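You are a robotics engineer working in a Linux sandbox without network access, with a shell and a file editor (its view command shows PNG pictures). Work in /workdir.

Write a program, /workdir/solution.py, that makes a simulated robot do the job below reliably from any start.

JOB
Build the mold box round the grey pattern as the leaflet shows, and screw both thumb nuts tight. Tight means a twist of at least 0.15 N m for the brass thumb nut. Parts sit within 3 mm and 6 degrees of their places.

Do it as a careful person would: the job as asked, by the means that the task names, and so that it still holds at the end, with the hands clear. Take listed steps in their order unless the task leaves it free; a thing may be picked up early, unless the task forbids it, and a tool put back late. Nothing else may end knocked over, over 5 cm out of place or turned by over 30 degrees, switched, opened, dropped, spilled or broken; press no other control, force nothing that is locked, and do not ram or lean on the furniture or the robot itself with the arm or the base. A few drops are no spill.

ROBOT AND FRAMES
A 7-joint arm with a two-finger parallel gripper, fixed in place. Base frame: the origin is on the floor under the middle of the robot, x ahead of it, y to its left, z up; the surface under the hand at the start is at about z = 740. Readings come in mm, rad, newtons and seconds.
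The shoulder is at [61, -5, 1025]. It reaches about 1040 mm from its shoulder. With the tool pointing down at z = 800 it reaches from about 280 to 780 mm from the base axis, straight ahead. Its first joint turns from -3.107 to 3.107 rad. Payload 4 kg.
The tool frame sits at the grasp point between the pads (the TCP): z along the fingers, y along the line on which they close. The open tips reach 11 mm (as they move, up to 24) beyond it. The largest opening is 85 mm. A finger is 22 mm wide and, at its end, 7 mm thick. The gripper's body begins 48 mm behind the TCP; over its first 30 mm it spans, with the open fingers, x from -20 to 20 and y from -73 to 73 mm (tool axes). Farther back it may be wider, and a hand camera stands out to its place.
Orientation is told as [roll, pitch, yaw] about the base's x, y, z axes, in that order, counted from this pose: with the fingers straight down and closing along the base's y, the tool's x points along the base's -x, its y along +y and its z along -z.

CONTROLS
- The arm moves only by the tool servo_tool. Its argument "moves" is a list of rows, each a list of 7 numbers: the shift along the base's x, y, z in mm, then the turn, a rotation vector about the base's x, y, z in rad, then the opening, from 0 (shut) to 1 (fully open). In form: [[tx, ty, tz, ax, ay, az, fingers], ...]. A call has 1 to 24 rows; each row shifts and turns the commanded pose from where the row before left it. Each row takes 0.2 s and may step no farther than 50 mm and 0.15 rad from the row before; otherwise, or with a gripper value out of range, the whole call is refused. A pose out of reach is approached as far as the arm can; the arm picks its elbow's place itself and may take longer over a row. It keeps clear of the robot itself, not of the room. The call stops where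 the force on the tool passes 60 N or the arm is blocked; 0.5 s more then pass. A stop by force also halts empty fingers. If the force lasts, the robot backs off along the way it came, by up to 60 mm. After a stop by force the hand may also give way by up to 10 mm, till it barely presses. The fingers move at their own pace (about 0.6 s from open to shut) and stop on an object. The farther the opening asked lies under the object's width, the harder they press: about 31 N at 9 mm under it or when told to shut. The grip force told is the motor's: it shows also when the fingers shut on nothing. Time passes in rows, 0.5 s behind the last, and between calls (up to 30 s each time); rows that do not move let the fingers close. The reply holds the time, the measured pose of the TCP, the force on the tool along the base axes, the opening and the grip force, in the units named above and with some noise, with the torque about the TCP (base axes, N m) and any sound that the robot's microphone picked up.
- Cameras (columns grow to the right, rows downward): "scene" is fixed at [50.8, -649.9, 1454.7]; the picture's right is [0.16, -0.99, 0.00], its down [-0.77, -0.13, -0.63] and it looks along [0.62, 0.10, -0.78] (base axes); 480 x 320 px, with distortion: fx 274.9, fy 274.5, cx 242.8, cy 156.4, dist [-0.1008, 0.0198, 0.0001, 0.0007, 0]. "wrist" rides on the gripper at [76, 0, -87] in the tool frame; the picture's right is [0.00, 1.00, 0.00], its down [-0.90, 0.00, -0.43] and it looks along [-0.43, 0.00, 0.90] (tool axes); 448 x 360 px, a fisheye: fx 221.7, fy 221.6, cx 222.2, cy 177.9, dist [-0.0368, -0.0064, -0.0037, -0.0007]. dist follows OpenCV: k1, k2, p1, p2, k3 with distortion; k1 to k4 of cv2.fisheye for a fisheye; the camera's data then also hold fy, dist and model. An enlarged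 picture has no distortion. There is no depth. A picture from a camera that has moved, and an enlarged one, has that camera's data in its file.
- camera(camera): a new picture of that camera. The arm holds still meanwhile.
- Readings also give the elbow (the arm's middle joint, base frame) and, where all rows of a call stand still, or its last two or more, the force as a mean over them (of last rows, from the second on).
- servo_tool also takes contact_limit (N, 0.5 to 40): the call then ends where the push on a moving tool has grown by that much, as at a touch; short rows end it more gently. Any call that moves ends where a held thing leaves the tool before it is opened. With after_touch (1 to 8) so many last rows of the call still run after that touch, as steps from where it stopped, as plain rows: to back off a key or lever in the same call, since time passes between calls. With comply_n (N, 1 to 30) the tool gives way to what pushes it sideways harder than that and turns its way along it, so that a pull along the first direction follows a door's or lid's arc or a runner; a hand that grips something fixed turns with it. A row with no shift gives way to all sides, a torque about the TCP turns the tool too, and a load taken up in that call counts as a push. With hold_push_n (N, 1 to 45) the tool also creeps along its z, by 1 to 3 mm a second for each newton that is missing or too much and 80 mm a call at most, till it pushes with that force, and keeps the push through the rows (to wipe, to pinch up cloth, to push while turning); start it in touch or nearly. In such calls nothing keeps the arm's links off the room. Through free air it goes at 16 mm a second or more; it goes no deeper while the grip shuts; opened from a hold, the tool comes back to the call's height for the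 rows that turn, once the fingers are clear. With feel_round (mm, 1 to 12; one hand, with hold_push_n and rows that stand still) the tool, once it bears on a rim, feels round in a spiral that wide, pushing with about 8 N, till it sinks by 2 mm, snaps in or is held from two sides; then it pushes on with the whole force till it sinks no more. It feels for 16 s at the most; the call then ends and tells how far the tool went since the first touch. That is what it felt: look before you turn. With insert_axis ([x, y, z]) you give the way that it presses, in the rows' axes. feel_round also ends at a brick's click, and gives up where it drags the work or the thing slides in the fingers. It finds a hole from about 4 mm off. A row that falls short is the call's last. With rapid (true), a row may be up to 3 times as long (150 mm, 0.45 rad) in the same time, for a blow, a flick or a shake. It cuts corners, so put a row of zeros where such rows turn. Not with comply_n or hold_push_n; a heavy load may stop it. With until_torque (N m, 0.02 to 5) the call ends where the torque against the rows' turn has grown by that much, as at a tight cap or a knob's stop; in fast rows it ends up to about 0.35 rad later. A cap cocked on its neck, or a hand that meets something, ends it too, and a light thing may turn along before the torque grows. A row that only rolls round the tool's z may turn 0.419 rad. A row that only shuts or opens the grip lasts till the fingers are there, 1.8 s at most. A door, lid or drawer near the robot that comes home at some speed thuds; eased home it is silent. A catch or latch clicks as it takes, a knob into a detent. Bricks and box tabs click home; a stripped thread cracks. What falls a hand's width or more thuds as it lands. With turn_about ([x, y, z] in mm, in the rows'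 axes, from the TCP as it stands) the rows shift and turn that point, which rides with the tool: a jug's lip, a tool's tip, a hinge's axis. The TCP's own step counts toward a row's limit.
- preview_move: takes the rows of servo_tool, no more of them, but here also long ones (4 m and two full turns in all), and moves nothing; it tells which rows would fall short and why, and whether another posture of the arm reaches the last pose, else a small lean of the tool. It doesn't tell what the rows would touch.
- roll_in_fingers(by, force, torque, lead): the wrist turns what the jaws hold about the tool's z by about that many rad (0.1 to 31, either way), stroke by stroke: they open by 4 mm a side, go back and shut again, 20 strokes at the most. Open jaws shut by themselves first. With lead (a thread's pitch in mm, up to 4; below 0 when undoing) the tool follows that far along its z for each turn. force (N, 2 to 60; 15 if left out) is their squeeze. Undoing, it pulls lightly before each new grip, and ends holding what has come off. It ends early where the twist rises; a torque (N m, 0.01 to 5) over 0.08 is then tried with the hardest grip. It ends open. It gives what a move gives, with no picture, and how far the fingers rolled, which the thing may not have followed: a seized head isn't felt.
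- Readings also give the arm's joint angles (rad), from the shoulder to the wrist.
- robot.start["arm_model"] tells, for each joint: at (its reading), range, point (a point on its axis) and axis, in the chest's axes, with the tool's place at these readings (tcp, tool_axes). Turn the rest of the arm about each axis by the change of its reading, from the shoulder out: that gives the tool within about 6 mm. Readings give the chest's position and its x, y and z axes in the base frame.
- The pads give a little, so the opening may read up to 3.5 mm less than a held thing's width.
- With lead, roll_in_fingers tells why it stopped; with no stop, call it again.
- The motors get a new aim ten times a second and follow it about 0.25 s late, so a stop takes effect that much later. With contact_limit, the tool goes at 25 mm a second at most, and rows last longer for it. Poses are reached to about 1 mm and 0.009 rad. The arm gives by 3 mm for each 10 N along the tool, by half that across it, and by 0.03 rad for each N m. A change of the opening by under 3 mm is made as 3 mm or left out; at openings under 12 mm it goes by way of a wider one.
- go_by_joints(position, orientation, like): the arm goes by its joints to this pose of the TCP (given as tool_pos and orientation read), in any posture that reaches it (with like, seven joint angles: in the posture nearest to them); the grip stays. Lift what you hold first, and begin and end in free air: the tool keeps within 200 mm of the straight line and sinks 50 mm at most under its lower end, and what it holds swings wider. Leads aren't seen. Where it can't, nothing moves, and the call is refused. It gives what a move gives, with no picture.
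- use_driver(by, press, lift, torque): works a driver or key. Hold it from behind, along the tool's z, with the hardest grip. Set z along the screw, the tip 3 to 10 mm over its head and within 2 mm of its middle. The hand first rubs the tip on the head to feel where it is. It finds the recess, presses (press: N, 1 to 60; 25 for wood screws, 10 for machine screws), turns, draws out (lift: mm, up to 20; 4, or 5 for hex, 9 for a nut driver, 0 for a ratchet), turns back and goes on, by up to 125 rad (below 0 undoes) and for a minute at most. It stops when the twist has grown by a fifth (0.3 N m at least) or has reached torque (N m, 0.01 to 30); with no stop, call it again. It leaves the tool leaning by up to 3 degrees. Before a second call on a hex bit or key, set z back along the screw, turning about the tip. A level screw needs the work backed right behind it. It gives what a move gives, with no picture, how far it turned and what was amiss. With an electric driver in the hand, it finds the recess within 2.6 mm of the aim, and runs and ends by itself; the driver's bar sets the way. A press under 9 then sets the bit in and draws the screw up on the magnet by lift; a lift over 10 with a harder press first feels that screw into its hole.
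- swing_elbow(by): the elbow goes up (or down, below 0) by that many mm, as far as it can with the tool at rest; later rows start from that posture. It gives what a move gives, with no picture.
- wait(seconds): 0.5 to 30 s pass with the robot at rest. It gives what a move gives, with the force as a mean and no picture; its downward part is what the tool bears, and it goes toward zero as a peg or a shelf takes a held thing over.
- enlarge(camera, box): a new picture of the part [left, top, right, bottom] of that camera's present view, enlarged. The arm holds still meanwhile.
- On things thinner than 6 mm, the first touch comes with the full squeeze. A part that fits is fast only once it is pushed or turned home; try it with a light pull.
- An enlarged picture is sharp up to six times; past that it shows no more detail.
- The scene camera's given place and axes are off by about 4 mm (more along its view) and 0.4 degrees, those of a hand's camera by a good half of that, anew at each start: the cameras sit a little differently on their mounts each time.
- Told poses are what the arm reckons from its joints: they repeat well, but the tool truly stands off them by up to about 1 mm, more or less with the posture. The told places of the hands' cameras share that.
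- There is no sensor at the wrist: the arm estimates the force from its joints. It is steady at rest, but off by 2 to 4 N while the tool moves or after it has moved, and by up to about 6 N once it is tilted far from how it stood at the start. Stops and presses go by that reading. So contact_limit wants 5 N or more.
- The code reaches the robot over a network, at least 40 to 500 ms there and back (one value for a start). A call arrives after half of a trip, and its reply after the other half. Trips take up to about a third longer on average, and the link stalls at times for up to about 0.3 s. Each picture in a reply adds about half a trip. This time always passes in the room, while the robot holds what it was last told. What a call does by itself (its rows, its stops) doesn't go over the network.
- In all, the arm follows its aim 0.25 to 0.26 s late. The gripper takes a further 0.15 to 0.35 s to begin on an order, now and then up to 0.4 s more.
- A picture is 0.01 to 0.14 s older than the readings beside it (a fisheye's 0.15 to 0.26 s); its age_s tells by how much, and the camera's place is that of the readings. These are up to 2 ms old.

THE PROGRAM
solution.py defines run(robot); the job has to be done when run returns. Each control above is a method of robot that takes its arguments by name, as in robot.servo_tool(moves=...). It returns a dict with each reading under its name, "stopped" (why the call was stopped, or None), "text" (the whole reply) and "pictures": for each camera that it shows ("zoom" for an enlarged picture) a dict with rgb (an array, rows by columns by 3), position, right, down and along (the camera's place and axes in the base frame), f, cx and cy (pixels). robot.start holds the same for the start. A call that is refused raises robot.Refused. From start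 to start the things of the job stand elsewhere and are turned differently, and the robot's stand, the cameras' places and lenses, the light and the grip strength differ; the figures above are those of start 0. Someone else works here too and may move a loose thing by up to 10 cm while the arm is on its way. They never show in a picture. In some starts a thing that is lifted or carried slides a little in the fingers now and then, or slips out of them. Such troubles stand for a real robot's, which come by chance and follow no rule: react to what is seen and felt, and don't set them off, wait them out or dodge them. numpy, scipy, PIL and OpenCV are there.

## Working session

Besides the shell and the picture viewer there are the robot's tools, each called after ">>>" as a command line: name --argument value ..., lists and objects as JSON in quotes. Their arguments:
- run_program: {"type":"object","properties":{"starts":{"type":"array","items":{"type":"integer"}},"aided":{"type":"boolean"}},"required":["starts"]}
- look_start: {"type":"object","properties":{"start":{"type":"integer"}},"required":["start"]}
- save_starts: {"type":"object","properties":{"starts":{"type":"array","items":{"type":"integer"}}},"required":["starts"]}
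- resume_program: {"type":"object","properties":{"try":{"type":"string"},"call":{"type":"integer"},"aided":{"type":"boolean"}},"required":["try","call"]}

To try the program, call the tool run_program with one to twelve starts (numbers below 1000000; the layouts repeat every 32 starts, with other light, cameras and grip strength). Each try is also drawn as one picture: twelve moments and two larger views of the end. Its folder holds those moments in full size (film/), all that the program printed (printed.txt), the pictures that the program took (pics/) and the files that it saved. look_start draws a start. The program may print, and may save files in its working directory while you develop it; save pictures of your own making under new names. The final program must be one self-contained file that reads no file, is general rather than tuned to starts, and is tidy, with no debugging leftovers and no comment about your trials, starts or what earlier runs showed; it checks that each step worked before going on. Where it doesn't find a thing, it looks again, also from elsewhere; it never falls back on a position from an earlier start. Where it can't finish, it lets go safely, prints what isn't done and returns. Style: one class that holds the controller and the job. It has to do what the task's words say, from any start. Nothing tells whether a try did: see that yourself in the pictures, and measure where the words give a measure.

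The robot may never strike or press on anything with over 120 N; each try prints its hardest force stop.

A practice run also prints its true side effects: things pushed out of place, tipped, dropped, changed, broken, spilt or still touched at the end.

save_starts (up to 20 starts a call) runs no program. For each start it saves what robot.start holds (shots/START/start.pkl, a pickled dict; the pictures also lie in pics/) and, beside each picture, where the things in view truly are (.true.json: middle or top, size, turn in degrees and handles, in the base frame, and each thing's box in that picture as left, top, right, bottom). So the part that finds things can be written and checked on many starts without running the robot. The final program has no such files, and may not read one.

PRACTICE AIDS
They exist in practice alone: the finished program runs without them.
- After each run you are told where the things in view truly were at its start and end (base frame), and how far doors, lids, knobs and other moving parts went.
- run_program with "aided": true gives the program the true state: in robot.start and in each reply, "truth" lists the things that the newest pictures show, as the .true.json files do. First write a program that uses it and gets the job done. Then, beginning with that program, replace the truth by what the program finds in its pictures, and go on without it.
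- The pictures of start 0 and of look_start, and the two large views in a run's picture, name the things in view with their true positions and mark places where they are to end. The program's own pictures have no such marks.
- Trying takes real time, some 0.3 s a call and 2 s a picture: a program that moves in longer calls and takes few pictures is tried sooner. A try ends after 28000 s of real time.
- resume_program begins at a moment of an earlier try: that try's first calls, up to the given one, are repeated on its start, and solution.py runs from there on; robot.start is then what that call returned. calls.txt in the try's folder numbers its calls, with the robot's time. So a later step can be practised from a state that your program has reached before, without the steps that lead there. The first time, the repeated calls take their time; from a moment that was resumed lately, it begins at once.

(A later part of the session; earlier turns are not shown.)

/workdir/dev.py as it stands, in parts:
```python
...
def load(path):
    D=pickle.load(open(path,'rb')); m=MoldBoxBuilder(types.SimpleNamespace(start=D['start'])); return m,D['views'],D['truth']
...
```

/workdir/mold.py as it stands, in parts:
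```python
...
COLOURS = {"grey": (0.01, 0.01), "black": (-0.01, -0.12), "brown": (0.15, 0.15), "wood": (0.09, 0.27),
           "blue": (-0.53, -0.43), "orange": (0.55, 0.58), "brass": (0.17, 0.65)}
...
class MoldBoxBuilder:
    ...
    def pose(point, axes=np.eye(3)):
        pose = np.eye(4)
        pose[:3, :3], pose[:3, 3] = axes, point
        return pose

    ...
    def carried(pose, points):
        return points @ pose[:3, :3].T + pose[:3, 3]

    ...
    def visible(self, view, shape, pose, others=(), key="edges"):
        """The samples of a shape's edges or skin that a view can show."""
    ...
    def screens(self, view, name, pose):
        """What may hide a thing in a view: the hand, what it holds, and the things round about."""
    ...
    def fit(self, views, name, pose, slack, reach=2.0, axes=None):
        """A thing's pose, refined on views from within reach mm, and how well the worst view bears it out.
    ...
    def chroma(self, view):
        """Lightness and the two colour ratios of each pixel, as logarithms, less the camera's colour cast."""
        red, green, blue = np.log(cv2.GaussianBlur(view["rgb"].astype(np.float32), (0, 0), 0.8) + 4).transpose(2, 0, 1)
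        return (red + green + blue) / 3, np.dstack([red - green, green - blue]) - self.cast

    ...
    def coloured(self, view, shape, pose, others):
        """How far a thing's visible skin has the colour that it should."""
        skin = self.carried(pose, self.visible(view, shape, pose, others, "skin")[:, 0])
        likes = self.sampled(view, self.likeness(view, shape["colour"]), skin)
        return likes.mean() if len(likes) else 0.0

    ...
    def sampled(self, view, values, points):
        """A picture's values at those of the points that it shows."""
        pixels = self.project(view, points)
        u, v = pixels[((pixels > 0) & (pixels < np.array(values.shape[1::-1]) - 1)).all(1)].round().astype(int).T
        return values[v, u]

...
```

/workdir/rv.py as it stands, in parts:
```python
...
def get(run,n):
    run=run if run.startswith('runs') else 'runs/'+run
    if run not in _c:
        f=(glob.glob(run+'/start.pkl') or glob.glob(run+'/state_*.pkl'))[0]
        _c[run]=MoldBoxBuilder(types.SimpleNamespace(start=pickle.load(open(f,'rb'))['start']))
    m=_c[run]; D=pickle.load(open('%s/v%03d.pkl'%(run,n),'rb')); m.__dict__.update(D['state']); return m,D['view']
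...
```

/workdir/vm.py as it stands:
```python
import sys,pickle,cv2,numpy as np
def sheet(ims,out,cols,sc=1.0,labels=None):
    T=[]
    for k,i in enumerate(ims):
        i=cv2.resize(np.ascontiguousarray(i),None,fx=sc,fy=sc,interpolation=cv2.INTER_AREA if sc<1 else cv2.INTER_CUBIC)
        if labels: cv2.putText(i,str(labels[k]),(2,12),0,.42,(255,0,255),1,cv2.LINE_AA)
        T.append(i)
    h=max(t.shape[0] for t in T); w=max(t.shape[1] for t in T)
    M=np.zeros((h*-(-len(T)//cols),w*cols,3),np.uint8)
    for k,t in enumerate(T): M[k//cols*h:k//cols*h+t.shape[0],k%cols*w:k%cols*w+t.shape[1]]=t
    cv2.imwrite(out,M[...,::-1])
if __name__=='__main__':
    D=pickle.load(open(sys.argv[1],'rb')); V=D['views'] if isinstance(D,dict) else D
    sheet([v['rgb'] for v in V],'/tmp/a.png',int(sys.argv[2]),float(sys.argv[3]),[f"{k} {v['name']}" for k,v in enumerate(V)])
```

```bash
cd /workdir; grep -n -E "survey|build nut|examine nut|FAILED|!!!|plan|picked|rest at|stop [^t]" runs/017_start11/log.txt | cut -c1-260 | sed -n 1,80p; ls runs/017_start11 | grep -v "^v" | head -50
```

```text
4:  24   50 survey {'pattern': [[319, -464], [499, -775]], 'blue wall': [[646, -419], [600, -373]], 'orange wall': [[373, -635], [331, -679]], 'bar': [[550, -592]], 'nut': [[254, -518], [489, -207]], 'cone': [[217, -640], [698, -550], [843, -271]]}
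7:  28   88 plan 0.02 [ 318.9 -464.2  776.1] t180.0 y-51.5 roll 3.31 str -200 48.5 61.5 True grip [ 0.  -0.  19.4] t180.0 y-120.0 0.1s
8:  34  100 picked w 48.3 [-0.5 -0.  18.2] t179.9 y-120.0
21:  62  147 plan 0.14 [ 645.4 -418.6  798.8] t178.9 y45.0 roll 4.55 str -17 5 18 True grip [-0.  -0.3 28.3] t178.9 y-0.0 0.1s
22:  68  161 picked w 4.8 [ 0.2  0.  27.1] t180.0 y0.0
35:  94  207 plan 0.08 [ 599.5 -372.8  798.8] t180.0 y45.0 roll 4.53 str -74 5 18 True grip [ 0.   0.  28.3] t180.0 y0.0 0.0s
36: 100  222 picked w 4.8 [-0.7  0.  27.1] t179.8 y-0.0
52: 133  280 plan 0.06 [ 373.4 -634.9  802.8] t180.0 y-45.1 roll 3.47 str -22 5 18 True grip [ 0.   0.  32.3] t180.0 y180.0 0.0s
53: 139  293 picked w 4.8 [ 0.3  0.  31.6] t179.9 y-180.0
66: 168  350 plan 0.14 [ 329.5 -678.1  803.9] t178.3 y-45.0 roll 3.55 str -9 5 18 True grip [-0.4 -0.2 32.3] t178.3 y180.0 0.0s
67: 174  362 picked w 5.1 [ 0.8  0.  33.2] t178.6 y180.0
84: 208  426 plan 3.93 [ 547.9 -589.6  777. ] t172.3 y-135.1 roll 1.66 str -9 24 37 False grip [ 0.  -0.  23.6] t172.3 y-180.0 0.1s
85: 214  440 picked w 24.3 [-0.6  0.  24.2] t172.5 y179.6
86: 214  440 plan 0.06 [ 388.7 -430.8  774.2] t180.0 y-135.1 roll 1.70 str -190 24 37 True grip [ 0.   0.  20.6] t180.0 y180.0 0.0s
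87: 214  440 rest at [ 388.7 -430.8  753.7] t0.0 y44.9 0.7s
92: 224  464 plan 0.07 [ 387.9 -430.4  774.2] t180.0 y-135.7 roll 1.69 str -191 24 37 True grip [-0.   0.  20.6] t180.0 y-180.0 0.0s
93: 230  478 picked w 24.0 [-0.8  0.  20.3] t179.7 y179.6
104: 252  517 === build nut 00:29:44
105: 256  525 examine nut [82, 83] [ 253.3 -518.   752.5] t47.4 y7.3 0.90 ERR [0.32 0.01 1.52] y0.0 tilt 47 1s
106: 257  525 plan 0.49 [ 242.8 -507.4  766.3] t132.6 y-50.6 roll 3.80 str -385 28 41 True grip [ 0.   0.  20.3] t180.0 y-45.0 0.5s
107: 263  541 picked w 27.2 [ 1.9  0.  21.1] t179.7 y-45.3
115: 280  570 === build nut 00:30:34
117: 283  572 examine FAILED nut 90 [ 517. -457.  828.] 0.28 0s
118: 287  579 examine FAILED nut 92 [ 617. -357.  763.] 0.14 0s
119: 289  582 examine FAILED nut 93 [ 614. -450.  764.] 0.27 0s
120: 293  590 examine nut [94, 95] [ 486.5 -208.9  746.7] t0.0 y0.4 0.84 ERR [-0.5   1.06 -0.33] y0.0 tilt 0 1s
121: 293  590 plan 0.00 [ 486.5 -208.9  767. ] t180.0 y-29.6 roll 3.08 str -257 28 41 True grip [ 0.   0.  20.3] t180.0 y-30.0 0.0s
122: 299  602 picked w 28.0 [ 2.  -0.  19.9] t179.6 y-30.1
165: 370  812 !!! While trying to put in nut 1: the nut does not go in.
167: 370  812 plan 0.00 [ 513.3 -378.2  776. ] t180.0 y-49.4 roll 2.98 str -142 28 41 True grip [ 0.   0.  20.3] t180.0 y-30.0 0.0s
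168: 370  812 rest at [ 513.3 -378.2  758. ] t0.0 y-19.4 0.8s
178: 387  844 === build nut 00:37:36
179: 391  852 examine nut [126, 127] [ 514.  -378.1  755.7] t0.0 y-19.1 0.49 ERR [-0.03 -0.1  -0.33] y-0.0 tilt 0 1s
180: 391  852 plan 0.01 [ 514.  -378.1  776. ] t180.0 y-49.1 roll 2.98 str -141 28 41 True grip [ 0.  -0.  20.3] t180.0 y-30.0 0.0s
181: 397  866 picked w 27.2 [-0.1 -0.  20.4] t179.9 y-30.3
182: 398  866   stop in row 4: the held thing left the tool; the commande [514.0, -378.4, 788.2] [3.4, -0.9, 0.0]
183: 398  867 !!! While trying to put in nut 1: the nut slipped out of the fingers.
185: 400  871 === build nut 00:37:55
186: 404  877 examine FAILED nut 130 [ 514. -378.  768.] 0.39 1s
187: 408  884 examine FAILED nut 132 [ 648. -413.  763.] 0.07 0s
188: 410  887 examine FAILED nut 133 [ 629. -349.  763.] 0.13 0s
189: 422  907 survey {'pattern': [[499, -775]], 'blue wall': [], 'orange wall': [], 'bar': [], 'nut': [[513, -378], [541, -433], [561, -406]], 'cone': [[217, -640], [555, -716], [705, -568]]}
190: 426  925 examine FAILED nut 141 [ 513. -378.  755.] 0.24 1s
191: 430  932 examine FAILED nut 143 [ 629. -349.  763.] 0.12 0s
192: 432  935 examine FAILED nut 144 [ 651. -410.  764.] 0.19 0s
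193: 436  942 examine FAILED nut 146 [ 541. -433.  759.] 0.07 1s
194: 438  945 examine FAILED nut 147 [ 561. -406.  763.] 0.24 0s
195: 450  966 survey {'pattern': [[499, -775]], 'blue wall': [], 'orange wall': [], 'bar': [], 'nut': [[515, -378], [531, -426], [878, -237]], 'cone': [[217, -639], [662, -588], [825, -276]]}
196: 454  984 examine nut [154, 155] [ 514.2 -378.1  755.7] t0.0 y-0.3 0.73 ERR [ 0.19  0.89 -0.33] y-0.0 tilt 0 1s
197: 454  984 plan 0.02 [ 514.2 -378.1  776. ] t180.0 y-45.3 roll 3.05 str -141 28 41 True grip [ 0.   0.  20.3] t180.0 y-45.0 0.1s
198: 460  999 picked w 26.9 [ 0.7  0.  20. ] t179.9 y-45.0
241: 533 1211 !!! While trying to put in nut 1: the nut does not go in.
243: 533 1211 plan 0.00 [ 511.6 -374.8  776. ] t180.0 y-45.9 roll 3.03 str -145 28 41 True grip [ 0.  -0.  20.3] t180.0 y-45.0 0.0s
244: 533 1211 rest at [ 511.6 -374.8  757.9] t0.0 y-0.9 0.9s
254: 550 1244 === build nut 00:46:19
255: 552 1247 examine FAILED nut 186 [ 512. -374.  757.] 0.28 0s
256: 558 1259 examine nut [188, 189] [ 512.7 -374.3  755.7] t0.0 y0.1 0.74 ERR [-0.26  0.7  -0.33] y0.0 tilt 0 1s
257: 558 1259 plan 0.00 [ 512.7 -374.3  776. ] t180.0 y-29.9 roll 3.31 str -144 28 41 True grip [ 0.   0.  20.3] t180.0 y-30.0 0.0s
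258: 564 1270 picked w 28.0 [ 0.3  0.  20.7] t179.9 y-29.7
301: 635 1470 !!! While trying to put in nut 1: the nut does not go in.
303: 635 1470 plan 0.00 [ 515.7 -374.   776. ] t180.0 y-46.1 roll 3.02 str -142 28 41 True grip [ 0.  -0.  20.3] t180.0 y-30.0 0.0s
304: 635 1470 rest at [ 515.7 -374.   757.7] t0.0 y-16.1 0.7s
314: 652 1502 === build nut 00:53:08
315: 656 1510 examine nut [220, 221] [ 516.4 -373.8  755.7] t0.0 y-16.7 0.46 ERR [ 0.36  0.15 -0.33] y-0.0 tilt 0 1s
316: 656 1510 plan 0.01 [ 516.4 -373.8  776. ] t180.0 y-46.7 roll 3.01 str -142 28 41 True grip [ 0.  -0.  20.3] t180.0 y-30.0 0.0s
317: 662 1523 picked w 27.2 [-1.1 -0.  20.3] t179.7 y-30.0
360: 733 1732 !!! While trying to put in nut 1: the nut does not go in.
362: 733 1732 plan 0.00 [ 515.2 -368.3  776. ] t180.0 y-46.0 roll 3.02 str -146 28 41 True grip [ 0.  -0.  20.3] t180.0 y-30.0 0.0s
363: 733 1732 rest at [ 515.2 -368.3  757.5] t0.0 y-16.0 0.9s
373: 750 1765 === build nut 00:59:30
374: 754 1773 examine nut [252, 253] [ 516.4 -367.2  755.7] t0.0 y-15.5 0.64 ERR [ 0.44 -0.18 -0.33] y0.0 tilt 0 1s
375: 754 1773 plan 0.01 [ 516.4 -367.2  776. ] t180.0 y-30.5 roll 3.29 str -146 28 41 True grip [ 0.  -0.  20.3] t180.0 y-15.0 0.0s
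376: 760 1786 picked w 28.0 [-0.  -0.  19.8] t179.8 y-14.9
419: 833 2001 !!! While trying to put in nut 1: the nut does not go in.
421: 833 2001 plan 0.00 [ 530.2 -377.9  776. ] t180.0 y-29.6 roll 3.30 str -129 28 41 True grip [-0.   0.  20.3] t180.0 y0.0 0.0s
422: 833 2001 rest at [ 530.2 -377.9  757.8] t0.0 y-29.6 0.8s
432: 850 2034 === build nut 01:06:31
433: 854 2042 examine nut [284, 285] [ 530.6 -378.1  755.7] t0.0 y0.5 0.43 ERR [-0.36 -0.11 -0.33] y-0.0 tilt 0 1s
434: 854 2042 plan 0.01 [ 530.6 -378.1  776. ] t180.0 y-14.5 roll 3.56 str -128 28 41 True grip [ 0.   0.  20.3] t180.0 y-15.0 0.0s
435: 860 2055 picked w 26.9 [-0.8  0.  19.3] t179.7 y-14.7
calls.txt
film
film.png
log.txt
pics
printed.txt
solution.py
start.pkl
state_119_blue_wall.pkl
state_124_blue_wall.pkl
state_129_orange_wall.pkl
state_159_orange_wall.pkl
state_164_orange_wall.pkl
state_194_orange_wall.pkl
state_199_orange_wall.pkl
state_204_bar.pkl
state_220_bar.pkl
state_247_bar.pkl
state_24_pattern.pkl
state_252_nut.pkl
state_280_nut.pkl
state_376_bar.pkl
state_387_nut.pkl
state_400_nut.pkl
state_539_bar.pkl
state_53_pattern.pkl
state_550_nut.pkl
state_58_blue_wall.pkl
state_641_bar.pkl
state_652_nut.pkl
state_739_bar.pkl
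state_750_nut.pkl
state_839_bar.pkl
state_850_nut.pkl
state_85_blue_wall.pkl
state_90_blue_wall.pkl
state_927_nut.pkl
state_932_nut.pkl
```

```bash
cd /workdir; sed -n 104,166p runs/017_start11/log.txt | cut -c1-200; OMP_NUM_THREADS=1 python - <<'E'
from rv import *
m,v=get('017_start11',94)
for t in v['truth']: print({k:t[k] for k in t if k not in('box',)})
E
ls shots | head -40
```

```text
 252  517 === build nut 00:29:44
 256  525 examine nut [82, 83] [ 253.3 -518.   752.5] t47.4 y7.3 0.90 ERR [0.32 0.01 1.52] y0.0 tilt 47 1s
 257  525 plan 0.49 [ 242.8 -507.4  766.3] t132.6 y-50.6 roll 3.80 str -385 28 41 True grip [ 0.   0.  20.3] t180.0 y-45.0 0.5s
 263  541 picked w 27.2 [ 1.9  0.  21.1] t179.7 y-45.3
 266  547 grip 85 [ 1.18  0.21 21.5 ] ax [-1.  8.] 0.84 ERR [-0.16 -0.3  -0.22] y-0.0 tilt 1
 267  547 base 86 [ 465.63 -507.34] 44.92 0.72 ERR [-0.04 -0.92  0.32] y-0.1 tilt 0
 270  553 grip 87 [ 1.05  0.16 21.81] ax [-3.  8.] 0.79 ERR [ 0.2   0.32 -0.09] y0.0 tilt 1
 271  553 base 88 [ 465.53 -507.79] 44.89 0.72 ERR [ 0.22 -0.53  0.33] y-0.1 tilt 0
 277  564 align 3 [ 0.01 -0.07 -0.48] 2.9 mrad roll 3.13 str -73
 278  564   stop touch [516.1, -456.0, 850.1] [3.4, -1.8, 1.2]
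 278  567 lower True nut [ 0.01  0.03 -0.38]
 280  570 === build nut 00:30:34
 283  572 base 90 [ 465.29 -507.47] 44.86 0.69 ERR [-0.25 -0.55  0.33] y-0.1 tilt 0
 283  572 examine FAILED nut 90 [ 517. -457.  828.] 0.28 0s
 287  579 examine FAILED nut 92 [ 617. -357.  763.] 0.14 0s
 289  582 examine FAILED nut 93 [ 614. -450.  764.] 0.27 0s
 293  590 examine nut [94, 95] [ 486.5 -208.9  746.7] t0.0 y0.4 0.84 ERR [-0.5   1.06 -0.33] y0.0 tilt 0 1s
 293  590 plan 0.00 [ 486.5 -208.9  767. ] t180.0 y-29.6 roll 3.08 str -257 28 41 True grip [ 0.   0.  20.3] t180.0 y-30.0 0.0s
 299  602 picked w 28.0 [ 2.  -0.  19.9] t179.6 y-30.1
 302  608 grip 97 [ 2.11  0.23 19.23] ax [4. 8.] 0.73 ERR [0.17 0.27 0.03] y-0.0 tilt 1
 303  608 base 98 [ 465.56 -507.75] 44.82 0.69 ERR [ 0.22 -0.57  0.33] y-0.2 tilt 0
 306  614 grip 99 [ 2.29  0.28 18.91] ax [5. 8.] 0.78 ERR [-1.04  0.26 -0.29] y-0.0 tilt 1
 307  614 base 100 [ 465.4  -507.62] 44.81 0.74 ERR [ 0.01 -0.56  0.33] y-0.2 tilt 0
 313  624 align 3 [ 0.08 -0.03  2.14] 2.9 mrad roll 3.13 str -77
 314  624   stop touch [516.2, -456.0, 857.5] [3.8, 0.0, 2.4]
 315  627 grip 101 [ 1.29  0.24 14.68] ax [5. 8.] 0.86 ERR [ 0.77 -0.51 -0.82] y0.0 tilt 1
 316  627   <servo_tool> ['the tool went since the first touch: [-1.4, 1.0, -0.4]'] [514.7, -454.1, 857.2]
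 317  646   stop touch [514.9, -454.3, 857.2] [1.1, -3.2, 1.2]
 318  648 grip 102 [ 1.02  0.2  14.86] ax [4. 9.] 0.78 ERR [-0.25  0.61  0.67] y-0.0 tilt 0
 319  648   <servo_tool> ['the tool went since the first touch: [-2.2, 0.8, -0.6]'] [513.5, -453.0, 857.1]
 320  668   stop touch [513.2, -452.6, 857.1] [2.7, -1.0, 2.0]
 321  670 grip 103 [ 0.91  0.19 14.96] ax [5. 9.] 0.77 ERR [-0.53 -0.08 -0.16] y-0.0 tilt 0
 321  670 lower False nut [-2.82  3.34 13.49]
 324  675 grip 104 [ 0.98  0.18 14.87] ax [6. 8.] 0.79 ERR [-0.14 -0.04 -0.33] y0.0 tilt 1
 325  675 base 105 [ 465.79 -507.37] 44.73 0.63 ERR [-0.6  -0.3   0.33] y-0.3 tilt 0
 328  681 grip 106 [ 0.91  0.19 14.96] ax [6. 7.] 0.78 ERR [-0.12  0.26  0.35] y0.0 tilt 0
 329  681 base 107 [ 465.54 -507.85] 44.74 0.74 ERR [-0.43  0.22  0.33] y-0.3 tilt 0
 337  694 align 4 [ 0.42 -0.05  1.79] 2.7 mrad roll 3.13 str -77
 338  694   stop touch [516.3, -456.1, 857.2] [2.6, -0.1, 2.4]
 339  696 grip 108 [ 0.89  0.18 14.95] ax [7. 7.] 0.82 ERR [-0.13  0.12 -0.26] y-0.0 tilt 0
 340  696   <servo_tool> ['the tool went since the first touch: [-1.5, 0.7, 0.6]'] [514.9, -455.5, 858.1]
 341  715   stop touch [514.5, -455.5, 858.2] [2.9, -1.2, 1.2]
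 342  717 grip 109 [ 0.84  0.18 15.01] ax [7. 7.] 0.78 ERR [-0.45 -0.43 -0.2 ] y-0.0 tilt 0
 343  717   <servo_tool> ['the tool went since the first touch: [-0.7, 0.3, -0.4]'] [514.2, -455.2, 857.8]
 344  737   stop touch [514.2, -455.3, 858.0] [3.5, -1.1, 2.1]
 345  739 grip 110 [ 1.08  0.2  14.84] ax [6. 6.] 0.86 ERR [ 0.25  0.2  -0.18] y0.0 tilt 1
 345  739 lower False nut [-1.87  0.83 14.5 ]
 348  744 grip 111 [ 0.77  0.19 15.22] ax [11.  4.] 0.73 ERR [-0.76  0.25 -0.08] y0.0 tilt 1
 349  744 base 112 [ 465.67 -507.61] 44.75 0.65 ERR [-0.51 -0.04  0.33] y-0.3 tilt 0
 352  750 grip 113 [ 0.95  0.2  14.99] ax [9. 2.] 0.83 ERR [-0.09 -0.1  -0.02] y-0.0 tilt 1
 353  750 base 114 [ 465.75 -507.54] 44.76 0.76 ERR [-0.51 -0.15  0.33] y-0.2 tilt 0
 361  764 align 4 [ 0.12 -0.7   1.85] 3.1 mrad roll 3.13 str -78
 362  764   stop touch [516.0, -456.3, 857.5] [2.5, 0.5, 1.7]
 363  765 grip 115 [ 0.63  0.21 15.37] ax [14.  2.] 0.86 ERR [-0.43  0.49 -0.14] y0.0 tilt 0
 364  765   <servo_tool> ['the tool went since the first touch: [0.6, 0.2, -0.2]'] [516.5, -456.0, 857.5]
 365  785   stop touch [516.7, -456.2, 857.7] [2.7, 0.2, 2.7]
 366  787 grip 116 [ 0.87  0.24 15.05] ax [12.  2.] 0.78 ERR [-0.52  0.84  0.35] y-0.0 tilt 1
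 367  787   <servo_tool> ['the tool went since the first touch: [-1.9, -0.4, -0.6]'] [515.6, -455.9, 857.6]
 368  806   stop touch [515.1, -455.8, 858.1] [4.9, -2.2, 2.0]
 369  808 grip 117 [ 0.94  0.22 15.  ] ax [10.  0.] 0.80 ERR [-0.48  0.12 -0.11] y-0.0 tilt 0
 369  808 lower False nut [-1.17  0.11 14.44]
 370  812 !!! While trying to put in nut 1: the nut does not go in.
 370  812 recover
{'name': 'grooved mold base', 'centre': [465.0, -508.0, 789.0], 'size': [176.0, 128.0, 80.0], 'yaw': -135.0, 'tilt': 0, 'foot_top_z': [749.0, 829.0]}
{'name': 'grey hexagon pattern', 'centre': [466.0, -508.0, 769.0], 'size': [56.0, 48.0, 17.0], 'yaw': -135.0, 'tilt': 0, 'foot_top_z': [761.0, 778.0]}
{'name': 'blue mold wall', 'centre': [493.0, -535.0, 783.0], 'size': [112.0, 5.0, 44.0], 'yaw': 45.0, 'tilt': 0, 'foot_top_z': [761.0, 805.0]}
{'name': 'orange mold wall', 'centre': [495.0, -479.0, 783.0], 'size': [106.0, 5.0, 44.0], 'yaw': -45.0, 'tilt': 0, 'foot_top_z': [761.0, 805.0]}
{'name': 'blue mold wall', 'centre': [439.0, -481.0, 783.0], 'size': [112.0, 5.0, 44.0], 'yaw': 45.0, 'tilt': 0, 'foot_top_z': [761.0, 805.0]}
{'name': 'orange mold wall', 'centre': [437.0, -537.0, 783.0], 'size': [106.0, 5.0, 44.0], 'yaw': -45.0, 'tilt': 0, 'foot_top_z': [761.0, 805.0]}
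{'name': 'black clamp bar', 'centre': [466.0, -508.0, 810.0], 'size': [170.0, 24.0, 10.0], 'yaw': -135.0, 'tilt': 0, 'foot_top_z': [805.0, 815.0]}
{'name': 'white pouring cone', 'centre': [217.0, -640.0, 767.0], 'size': [36.0, 34.0, 36.0], 'yaw': 13.0, 'tilt': 0, 'foot_top_z': [749.0, 785.0]}
{'name': 'brass thumb nut', 'centre': [487.0, -210.0, 747.0], 'size': [28.0, 28.0, 14.0], 'yaw': -146.0, 'tilt': 0, 'foot_top_z': [740.0, 754.0]}
{'name': 'brass thumb nut', 'centre': [516.0, -457.0, 828.0], 'size': [28.0, 28.0, 14.0], 'yaw': 152.0, 'tilt': 0, 'foot_top_z': [821.0, 835.0]}
{'name': 'small red hexagon', 'centre': [738.0, -129.0, 748.0], 'size': [54.0, 47.0, 17.0], 'yaw': -135.0, 'tilt': 0, 'foot_top_z': [740.0, 757.0]}
{'name': 'brown project board', 'centre': [487.0, -529.0, 750.0], 'size': [760.0, 330.0, 20.0], 'yaw': -135.0, 'tilt': 0, 'foot_top_z': [740.0, 760.0]}
{'name': 'black packet', 'centre': [797.0, -197.0, 749.0], 'size': [70.0, 50.0, 18.0], 'yaw': -132.0, 'tilt': 0, 'foot_top_z': [740.0, 758.0]}
{'name': 'white tub', 'centre': [830.0, -284.0, 751.0], 'size': [30.0, 30.0, 22.0], 'yaw': -135.0, 'tilt': 0, 'foot_top_z': [740.0, 762.0]}
{'name': 'gold tub', 'centre': [873.0, -242.0, 751.0], 'size': [30.0, 30.0, 22.0], 'yaw': -135.0, 'tilt': 0, 'foot_top_z': [740.0, 762.0]}
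{'name': 'brown kit box inner wall', 'centre': [874.0, -141.0, 741.0], 'handles': [[862.0, -153.0, 741.0]], 'moves': 'turns', 'axis': [-0.71, 0.71, 0.0], 'pivot': [892.0, -123.0, 741.0], 'now': -0.0, 'shut_open': [90.0, 0.0]}
0
1
10
11
12
13
14
15
2
3
4
5
6
7
8
9
```

```bash
cd /workdir; OMP_NUM_THREADS=1 python rv.py 017_start11 4 1 82r 83r 85r 88r 89r 90r 94r 95r
```

```text
(no output)
```

View /tmp/a.png

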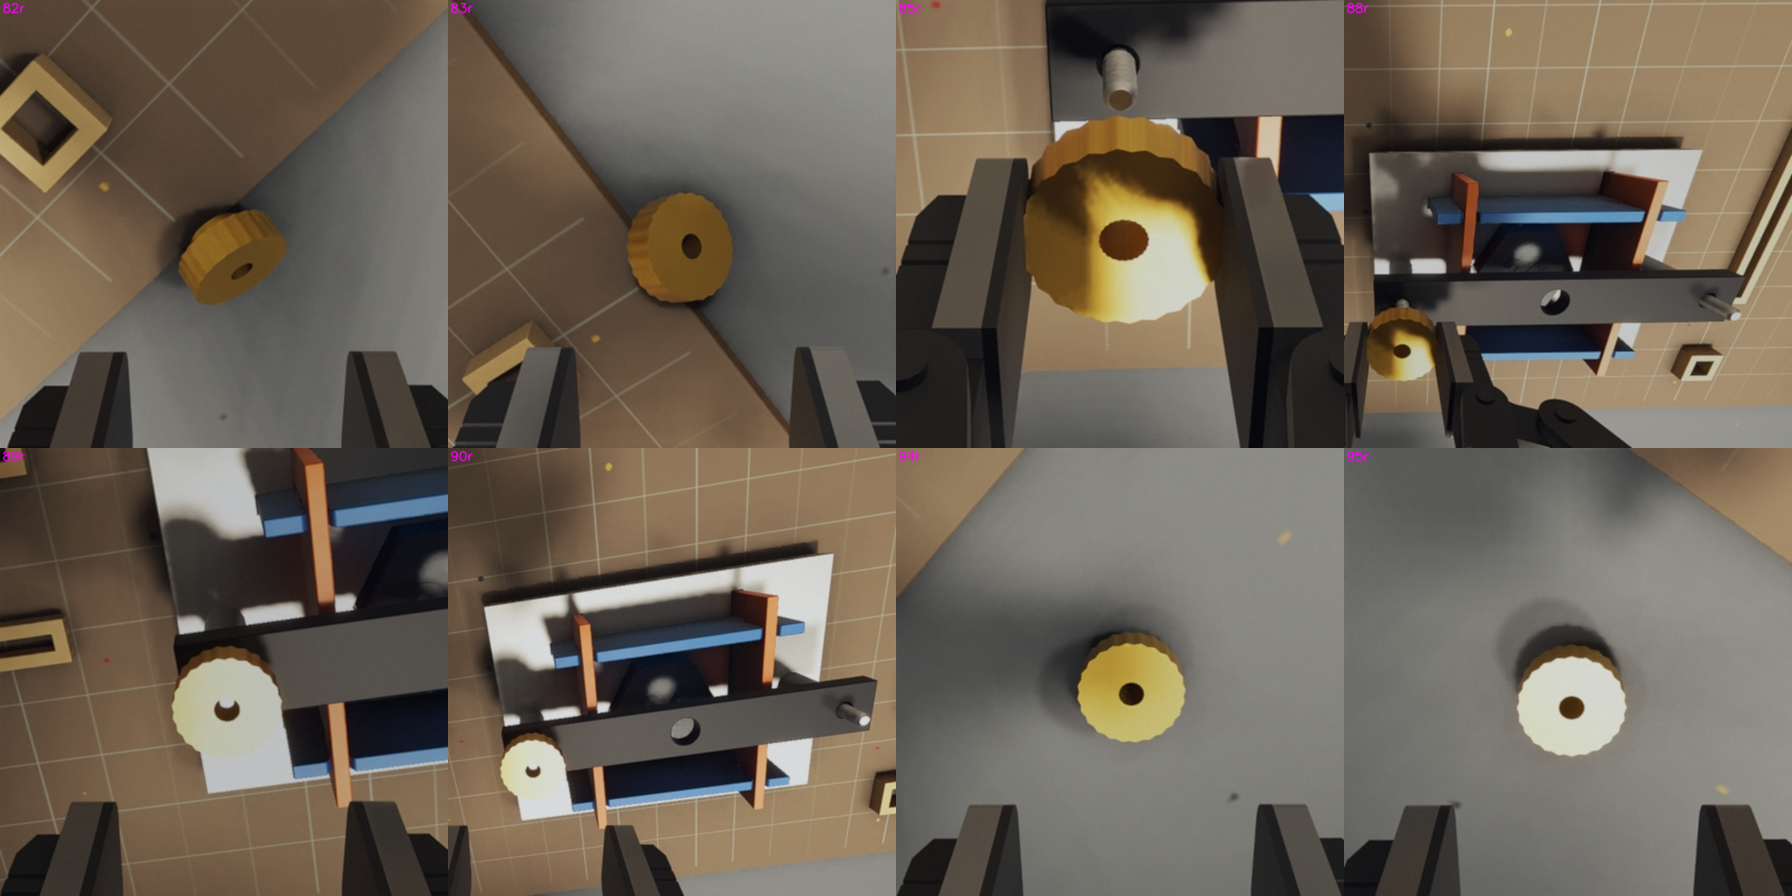

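```bash
cd /workdir; cat > t20.py <<'E'
from rv import *
import sys
def tp(v,name,near):
    c=[t for t in v['truth'] if name in t['name']]
    return min(c,key=lambda t:np.linalg.norm(np.array(t['centre'])-near))
for n,near in ((89,[517,-457,828]),(90,[517,-457,828]),(94,[486,-208,747]),(95,[486,-208,747]),(126,[514,-378,756]),(127,[514,-378,756]),(130,[514,-378,756]),(141,[514,-378,756]),(186,[514,-378,756]),(284,[530,-378,756]),(285,[530,-378,756])):
    m,v=get('017_start11',n); t=tp(v,'nut',near); P=m.pose(t['centre'])
    v={k:v[k] for k in v if k not in COLOURS}
    Q,mer=m.fit([v],'nut',P,[1,1,1,.01,.01,.01])
    sc=m.screens(v,'nut',Q)
    skin=m.carried(Q,m.visible(v,m.shapes['nut'],Q,sc,'skin')[:,0])
    l,r=m.chroma(v)
    print(n,t['tilt'],(Q-P)[:3,3],'%.2f col %.2f'%(mer,m.coloured(v,m.shapes['nut'],Q,sc)),np.median(m.sampled(v,v['rgb'],skin),0),np.percentile(m.sampled(v,l,skin),[20,50,80]),np.median(m.sampled(v,r,skin),0),m.cast)
E
OMP_NUM_THREADS=1 python t20.py; OMP_NUM_THREADS=1 python rv.py 017_start11 4 1 126r 127r 130r 141r 186r 284r 285r 90
```

```text
89 0 [0.43 0.37 0.27] 0.27 col 0.11 [189. 189. 158.] [4.11 5.2  5.25] [-0.05  0.08] [0.05 0.1 ]
90 0 [0.5  0.35 0.26] 0.69 col 0.53 [215.  214.5 180.5] [4.46 5.33 5.38] [-0.05  0.07] [0.05 0.1 ]
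94 0 [-0.53  0.76  0.36] 0.87 col 0.75 [191.  169.   78.5] [4.24 4.95 5.1 ] [0.07 0.45] [0.05 0.1 ]
95 0 [-0.27  1.14  0.33] 0.87 col 0.70 [212. 215. 195.] [4.25 5.36 5.37] [-0.06  0.  ] [0.05 0.1 ]
126 0 [-0.15  0.03  0.22] 0.49 col 0.30 [205.  204.  172.5] [4.06 5.28 5.32] [-0.05  0.07] [0.05 0.1 ]
127 0 [0.06 0.04 0.21] 0.88 col 0.72 [114.5  81.5  31. ] [4.06 4.24 4.71] [0.27 0.85] [0.05 0.1 ]
130 0 [-0.05  0.62  0.51] 0.89 col 0.73 [133.5  96.5  35. ] [4.18 4.4  4.83] [0.26 0.85] [0.05 0.1 ]
141 0 [-0.06  0.61  0.4 ] 0.24 col 0.06 [188.5 188.  158.5] [3.93 5.21 5.24] [-0.05  0.07] [0.05 0.1 ]
186 0 [-0.36  0.72  0.53] 0.28 col 0.11 [193.  193.  160.5] [4.02 5.23 5.26] [-0.04  0.08] [0.05 0.1 ]
284 0 [-0.45 -0.14  0.37] 0.68 col 0.49 [204. 206. 199.] [4.21 5.33 5.34] [-0.06 -0.06] [0.05 0.1 ]
285 0 [-0.29 -0.12  0.22] 0.43 col 0.24 [204.  199.5 149. ] [4.26 5.23 5.29] [-0.02  0.19] [0.05 0.1 ]
```

View /tmp/a.png

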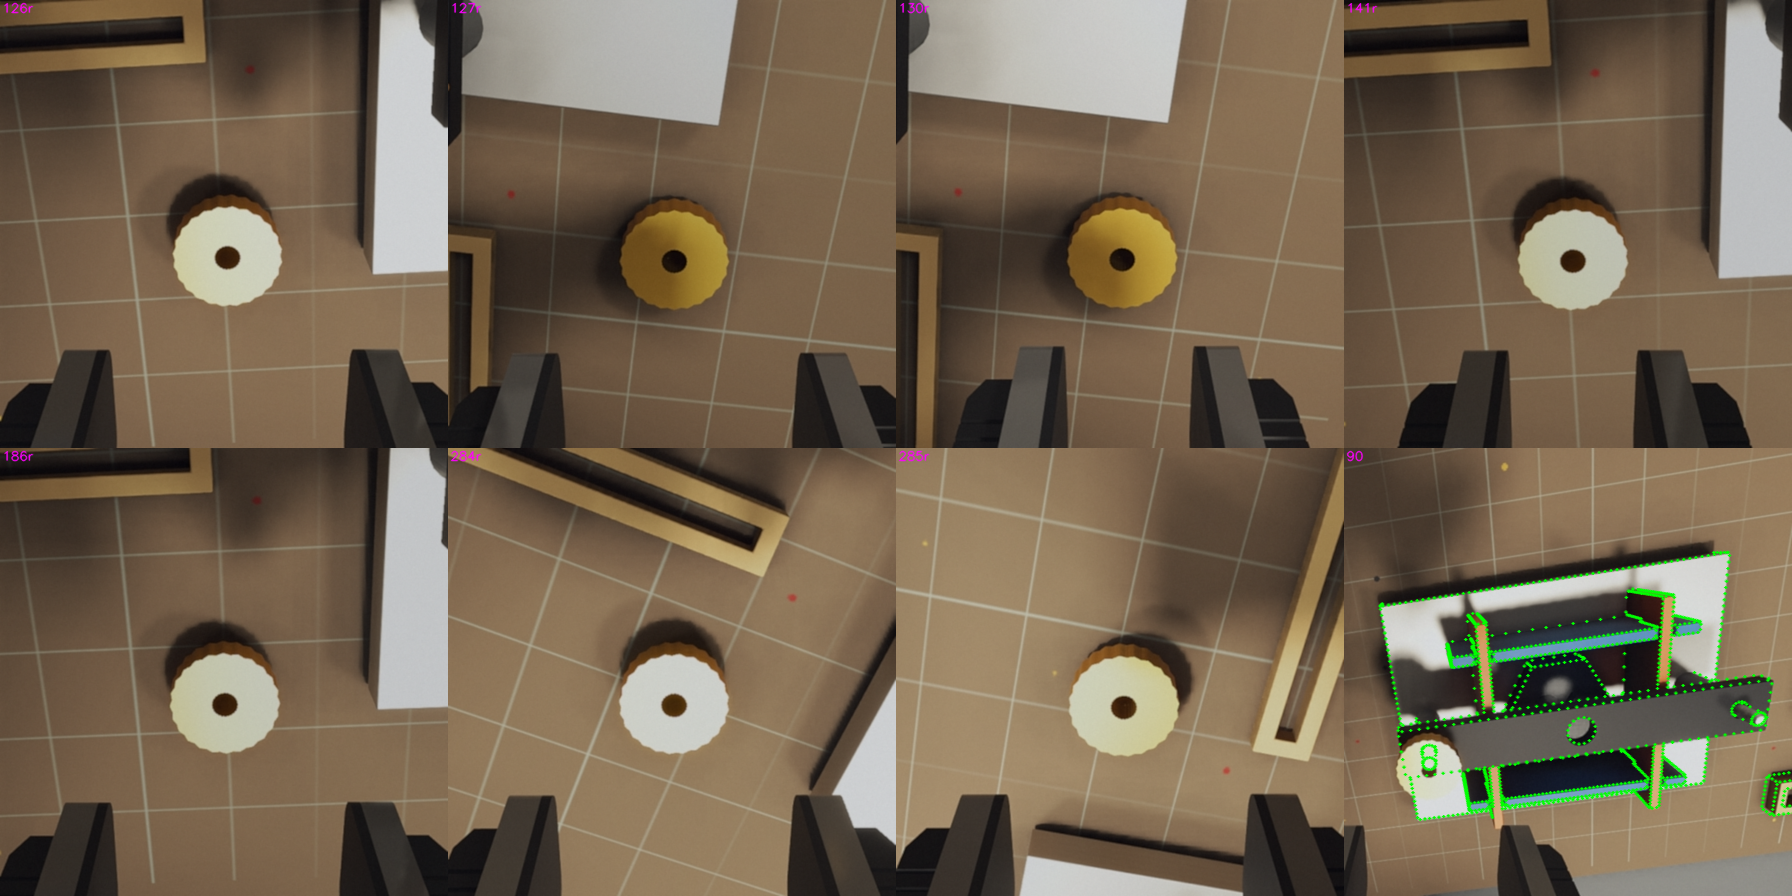

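```bash
cd /workdir; sed -n '480,$p' runs/017_start11/log.txt | grep -E "examine nut|survey|!!!|picked" | cut -c1-200 | head -14; echo; grep -h "picked w" runs/01[47]*/log.txt | awk '{print $5}' | sort -n | uniq -c | awk '{printf "%s:%s ",$2,$1}'; echo; grep -n -E "examine|!!!|plan|picked|rest at|stop [^t]|draw" runs/017_start14/log.txt | awk -F: '$1>75' | cut -c1-170 | head -50
```

```text
 953 2271 picked w 30.1 [-2.2  0.  23.7] t153.1 y17.1
 984 2359 !!! While trying to put in nut 1: the nut does not go in.
 984 2359 !!! While trying to put in nut 1: there is no room to set the nut down.
 984 2359 !!! While trying to put in nut 1: there is no room to set the nut down.
 984 2359 !!! While trying to put in nut 1: there is no room to set the nut down.
 984 2359 !!! While trying to put in nut 1: there is no room to set the nut down.
 984 2359 !!! While trying to put in nut 1: there is no room to set the nut down.
 984 2359 !!! While trying to put in nut 1: there is no room to set the nut down.
 984 2359 !!! While trying to put in nut 1: there is no room to set the nut down.
 984 2359 !!! While trying to put in nut 1: there is no room to set the nut down.
 984 2359 !!! While trying to put in nut 1: there is no room to set the nut down.
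 984 2359 !!! While trying to put in nut 1: there is no room to set the nut down.
 988 2366 !!! Not done: put in nut 1, tighten nut 1, tighten nut 2, put in cone 1.

4.7:4 4.8:45 4.9:8 5.1:2 5.2:2 5.3:1 23.9:4 24.0:7 24.1:1 24.3:2 24.4:2 24.8:1 26.9:2 27.1:2 27.2:9 27.5:2 27.6:6 27.9:4 28.0:4 28.1:4 30.1:1 34.0:1 34.8:4 35.1:2 35.2:1 35.5:1 35.6:2 36.0:2 48.3:6 48.4:8 48.5:1 48.8:2 
78: 206  348 examine orange wall [64, 66] onbase [40.9 -0.5 18.3] t0.1 y89.8 0.66 ERR [-0.03  0.33  0.31] y-0.1 tilt 0 1s
80: 210  354 examine bar [67, 68] [ 491.7 -669.3  754. ] t0.0 y30.6 0.75 ERR [ 0.65  0.69 -0.03] y-0.4 tilt 0 1s
81: 210  354 plan 4.50 [ 488.6 -664.6  778.9] t167.4 y30.6 roll 4.67 str -10 24 37 False grip [ 0.  -0.  25.6] t167.4 y-0.1 0.1s
82: 216  366 !!! While trying to put in bar 1: the fingers did not close on the bar.
85: 222  374 examine bar [70, 71] [ 497.7 -679.3  754. ] t0.0 y31.2 0.75 ERR [-0.34  0.71 -0.03] y0.2 tilt 0 1s
86: 222  374 plan 4.78 [ 494.2 -673.9  778.7] t165.4 y31.3 roll 4.68 str -10 24 37 False grip [ 0.   0.  25.6] t165.4 y-0.1 0.0s
87: 228  386 !!! While trying to put in bar 1: the fingers did not close on the bar.
90: 234  394 examine bar [73, 74] [ 503.4 -688.1  754. ] t0.0 y29.8 0.79 ERR [ 0.36  0.93 -0.03] y-0.2 tilt 0 1s
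91: 234  394 plan 6.16 [ 468.6 -699.9  778.6] t164.0 y-150.1 roll 1.56 str -9 24 31 False grip [-36.    0.   25.7] t164.0 y180.0 0.0s
92: 240  406 !!! While trying to put in bar 1: the fingers did not close on the bar.
95: 246  415 examine bar [76, 77] [ 509.  -698.7  754. ] t0.0 y32.9 0.76 ERR [-0.01  0.31 -0.03] y-0.1 tilt 0 1s
96: 246  415 plan NONE [ 509.  -698.7  754. ] t0.0 y32.9
97: 246  415 draw_out bar
99: 251  427 drawn to [ 524.3 -661.7  754. ] t0.0 y32.9
101: 255  434 examine bar [78, 79] [ 527.8 -665.2  754. ] t0.0 y32.1 0.77 ERR [-0.18 -0.2  -0.03] y0.1 tilt 0 3s
102: 255  434 plan 5.36 [ 508.8 -669.2  778.7] t164.8 y-147.8 roll 1.54 str -9 24 37 False grip [-18.    0.   25.7] t164.8 y179.9 0.0s
103: 261  444 !!! While trying to put in bar 1: the fingers did not close on the bar.
106: 267  452 examine bar [81, 82] [ 533.9 -674.3  754. ] t0.0 y32.4 0.78 ERR [-0.13 -0.3  -0.03] y0.4 tilt 0 4s
107: 267  452 plan NONE [ 533.9 -674.3  754. ] t0.0 y32.4
108: 267  452 draw_out bar
110: 272  467 drawn to [ 533.9 -634.3  754. ] t0.0 y32.4
112: 276  474 examine bar [83, 84] [ 536.6 -636.4  754. ] t0.0 y30.6 0.74 ERR [-0.44 -0.35 -0.03] y-0.4 tilt 0 2s
113: 276  474 plan 4.47 [ 533.3 -632.   779. ] t167.7 y-149.3 roll 1.46 str -9 24 37 False grip [ 0.   0.  25.6] t167.7 y179.9 0.0s
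114: 282  483 !!! While trying to put in bar 1: the fingers did not close on the bar.
117: 288  493 examine bar [86, 87] [ 542.  -645.3  754. ] t0.0 y30.2 0.73 ERR [ 0.03 -0.34 -0.03] y0.2 tilt 0 2s
118: 288  493 plan 4.66 [ 538.3 -640.4  778.8] t166.0 y30.4 roll 4.60 str -9 24 37 False grip [ 0.   0.  25.6] t166.0 y-0.2 0.0s
119: 294  506 !!! While trying to put in bar 1: the fingers did not close on the bar.
122: 300  514 examine bar [89, 90] [ 548.6 -654.4  754. ] t0.0 y31.1 0.78 ERR [ 0.59  0.55 -0.03] y0.1 tilt 0 2s
123: 300  514 plan 5.95 [ 513.9 -667.4  778.6] t164.5 y31.2 roll 4.66 str -9 24 31 False grip [36.  -0.1 26.1] t164.5 y-0.1 0.0s
124: 306  527 !!! While trying to put in bar 1: the fingers did not close on the bar.
127: 312  537 examine bar [92, 93] [ 553.7 -662.3  754. ] t0.0 y33.1 0.76 ERR [-0.35  0.68 -0.03] y0.1 tilt 0 3s
128: 312  537 plan NONE [ 553.7 -662.3  754. ] t0.0 y33.1
129: 312  537 draw_out bar
131: 317  551 drawn to [ 553.7 -622.3  754. ] t0.0 y33.1
133: 321  557 examine bar [94, 95] [ 557.  -623.5  754. ] t0.0 y31.5 0.78 ERR [-0.05  0.47 -0.03] y-0.5 tilt 0 2s
134: 321  557 plan 4.49 [ 553.5 -619.2  778.9] t167.4 y-148.4 roll 1.45 str -9 24 37 False grip [ 0.  -0.  25.6] t167.4 y179.8 0.0s
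135: 327  567 !!! While trying to put in bar 1: the fingers did not close on the bar.
138: 333  577 examine bar [97, 98] [ 561.2 -631.   754. ] t0.0 y31.3 0.75 ERR [-0.85 -0.03 -0.03] y0.3 tilt 0 2s
139: 333  577 plan 4.69 [ 557.3 -626.2  778.8] t166.0 y31.5 roll 4.59 str -9 24 37 False grip [-0.   0.  25.6] t166.0 y-0.2 0.0s
140: 339  590 !!! While trying to put in bar 1: the fingers did not close on the bar.
143: 345  599 examine bar [100, 101] [ 567.2 -640.   754. ] t0.0 y31.4 0.78 ERR [ 0.17  0.01 -0.03] y0.4 tilt 0 3s
144: 345  599 plan 6.03 [ 532.4 -653.2  778.6] t164.5 y31.6 roll 4.63 str -10 24 31 False grip [36.  -0.1 26.3] t164.5 y-0.2 0.0s
145: 351  612 !!! While trying to put in bar 1: the fingers did not close on the bar.
148: 357  622 examine bar [103, 104] [ 572.4 -647.6  754. ] t0.0 y31.7 0.78 ERR [ 0.35  0.39 -0.03] y-0.3 tilt 0 4s
149: 357  622 plan NONE [ 572.4 -647.6  754. ] t0.0 y31.7
150: 357  622 draw_out bar
152: 362  636 drawn to [ 572.4 -607.6  754. ] t0.0 y31.7
154: 366  642 examine bar [105, 106] [ 576.4 -610.2  754. ] t0.0 y29.6 0.79 ERR [ 0.39  0.79 -0.03] y-0.4 tilt 0 2s
155: 366  642 plan 4.50 [ 572.7 -605.9  778.9] t167.1 y29.9 roll 4.53 str -8 24 37 False grip [-0.   0.  25.6] t167.1 y-0.3 0.0s
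156: 372  652 !!! While trying to put in bar 1: the fingers did not close on the bar.
```

```bash
cd /workdir; ls shots/3 shots/3/pics; python - <<'E'
import json,glob,numpy as np
for s in range(16):
    T={}
    for f in glob.glob(f'shots/{s}/pics/*.true.json'):
        d=json.load(open(f)); d=d if isinstance(d,list) else d.get('things',d)
        for t in d: T[(t['name'],tuple(t['centre']))]=t
    T=list(T.values())
    b=[t for t in T if 'board' in t['name']][0]; c=np.array(b['centre'][:2]); a=np.radians(b['yaw']); ex=np.array([np.cos(a),np.sin(a)]); ey=np.array([-ex[1],ex[0]])
    if ey@(c-[61,-5])<0: ex,ey=-ex,-ey
    def loc(t): p=np.array(t['centre'][:2])-c; return '(%d,%d r%d)'%(p@ex,p@ey,np.linalg.norm(np.array(t['centre'][:2])-[61,-5]))
    print(s,' '.join(k+''.join(loc(t) for t in T if k in t['name']) for k in('base','bar','nut','cone','pattern','tub')))
E
```

```text
shots/3:
pics
start.pkl

shots/3/pics:
000_scene.json
000_scene.png
000_scene.true.json
000_wrist.json
000_wrist.png
000_wrist.true.jsonTraceback (most recent call last):
  File "<stdin>", line 8, in <module>
IndexError: list index out of range
```

```bash
cd /workdir; python - <<'E'
import json,glob,numpy as np
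for s in range(16):
    T={}
    for f in glob.glob(f'shots/{s}/pics/*.true.json'):
        d=json.load(open(f)); d=d if isinstance(d,list) else d.get('things',d)
        for t in d: T[(t['name'],tuple(t['centre']))]=t
    T=list(T.values())
    b=[t for t in T if 'board' in t['name']]
    if not b: print(s,'no board',[t['name'] for t in T]); continue
    b=b[0]; c=np.array(b['centre'][:2]); a=np.radians(b['yaw']); ex=np.array([np.cos(a),np.sin(a)]); ey=np.array([-ex[1],ex[0]])
    if ey@(c-[61,-5])<0: ex,ey=-ex,-ey
    def loc(t): p=np.array(t['centre'][:2])-c; return '(%d,%d r%d)'%(p@ex,p@ey,np.linalg.norm(np.array(t['centre'][:2])-[61,-5]))
    print(s,' '.join(k+''.join(loc(t) for t in T if k in t['name']) for k in('base','bar','nut','cone','pattern','tub')))
E
sed -n '436,500p' runs/017_start11/log.txt | grep -E "examine nut|survey|!!!|picked|plan|FAILED" | cut -c1-200; tail -3 runs/017_start14/log.txt | cut -c1-200
```

```text
0 no board ['grooved mold base', 'grey hexagon pattern', 'blue mold wall', 'orange mold wall', 'blue mold wall', 'orange mold wall', 'black clamp bar', 'white pouring cone', 'brass thumb nut', 'brass thumb nut', 'small red hexagon', 'black packet']
1 base(29,-38 r584) bar(261,55 r732) nut(-21,-270 r350)(-258,-62 r607) cone(121,-203 r440) pattern(-193,-73 r574) tub(-415,70 r796)(-476,70 r828)
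2 base(0,-30 r577) bar(15,97 r704) nut(-136,-164 r471)(154,-171 r454) cone(58,-178 r430) pattern(-221,-191 r483) tub
3 base(0,-30 r634) bar(-40,128 r791) nut(-245,-115 r583)(-157,-163 r512) cone(35,-139 r529) pattern(98,-248 r437) tub
4 base(0,-30 r633) bar(-28,108 r771) nut(-19,-237 r426)(211,-120 r579) cone(91,-241 r430) pattern(-207,-154 r552) tub
5 base(0,-29 r603) bar(65,93 r738) nut(-212,-126 r503)(-217,-217 r415) cone(-24,-215 r416) pattern(132,-214 r478) tub
6 no board ['grooved mold base', 'grey hexagon pattern', 'blue mold wall', 'orange mold wall', 'blue mold wall', 'orange mold wall', 'black clamp bar', 'white pouring cone', 'brass thumb nut', 'brass thumb nut']
7 no board ['grooved mold base', 'grey hexagon pattern', 'blue mold wall', 'orange mold wall', 'blue mold wall', 'orange mold wall', 'black clamp bar', 'white pouring cone', 'brass thumb nut', 'brass thumb nut', 'small red hexagon', 'black packet']
8 no board ['grooved mold base', 'grey hexagon pattern', 'blue mold wall', 'orange mold wall', 'blue mold wall', 'orange mold wall', 'black clamp bar', 'white pouring cone', 'brass thumb nut', 'brass thumb nut', 'small red hexagon', 'brown kit box left front ear', 'black packet', 'brown kit box inner wall', 'brown kit box wall top', 'brown kit box front wall']
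9 no board ['grooved mold base', 'grey hexagon pattern', 'blue mold wall', 'orange mold wall', 'blue mold wall', 'orange mold wall', 'black clamp bar', 'white pouring cone', 'brass thumb nut', 'brass thumb nut', 'small red hexagon', 'black packet', 'brown kit box left front ear']
10 no board ['grooved mold base', 'grey hexagon pattern', 'blue mold wall', 'orange mold wall', 'blue mold wall', 'orange mold wall', 'black clamp bar', 'white pouring cone', 'brass thumb nut', 'brass thumb nut']
11 no board ['grooved mold base', 'grey hexagon pattern', 'blue mold wall', 'orange mold wall', 'blue mold wall', 'orange mold wall', 'black clamp bar', 'white pouring cone', 'brass thumb nut', 'brass thumb nut']
12 base(0,-30 r590) bar(-28,124 r747) nut(190,-119 r492)(215,-217 r400) cone(94,-137 r470) pattern(76,-227 r383) tub
13 no board ['grooved mold base', 'grey hexagon pattern', 'blue mold wall', 'orange mold wall', 'blue mold wall', 'orange mold wall', 'black clamp bar', 'white pouring cone', 'brass thumb nut', 'brass thumb nut']
14 base(0,-30 r641) bar(146,102 r791) nut(-202,-118 r583)(-118,-129 r551) cone(166,-232 r476) pattern(92,-245 r440) tub
15 base(0,-29 r572) bar(155,105 r721) nut(54,-228 r376)(-184,-65 r572) cone(266,-111 r552) pattern(-171,-157 r481) tub
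 932 2234 examine nut [305, 307] onbase [-72.3   0.   63.9] t0.6 y-165.0 0.54 ERR [0.39 0.55 0.55] y0.0 tilt 0 1s
 934 2238 examine FAILED nut 308 [ 646. -415.  764.] 0.13 0s
 938 2245 examine FAILED nut 310 [ 683. -387.  762.] 0.14 0s
 940 2248 examine FAILED nut 311 [ 531. -426.  759.] 0.07 0s
 944 2257 examine nut [312, 313] [ 871.8 -242.2  754.6] t8.3 y-0.8 0.46 ERR [357.81 215.79 -72.36] y0.0 tilt 0 1s
 947 2257 plan 0.99 [ 862.5 -241.5  777.6] t155.5 y17.8 roll 3.76 str -20 28 41 True grip [-1.1  0.  24.8] t153.0 y16.7 0.5s
 953 2271 picked w 30.1 [-2.2  0.  23.7] t153.1 y17.1
 984 2359 !!! While trying to put in nut 1: the nut does not go in.
 423  745 plan 4.51 [ 578.3 -600.5  778.9] t167.1 y31.7 roll 4.55 str -9 24 37 False grip [-0.  -0.  25.6] t167.1 y-0.2 0.0s
 429  757 !!! While trying to put in bar 1: the fingers did not close on the bar.
 431  760 !!! Not done: put in bar 1, put in nut 1, put in nut 2, tighten nut 1, tighten nut 2, put in cone 1.
```

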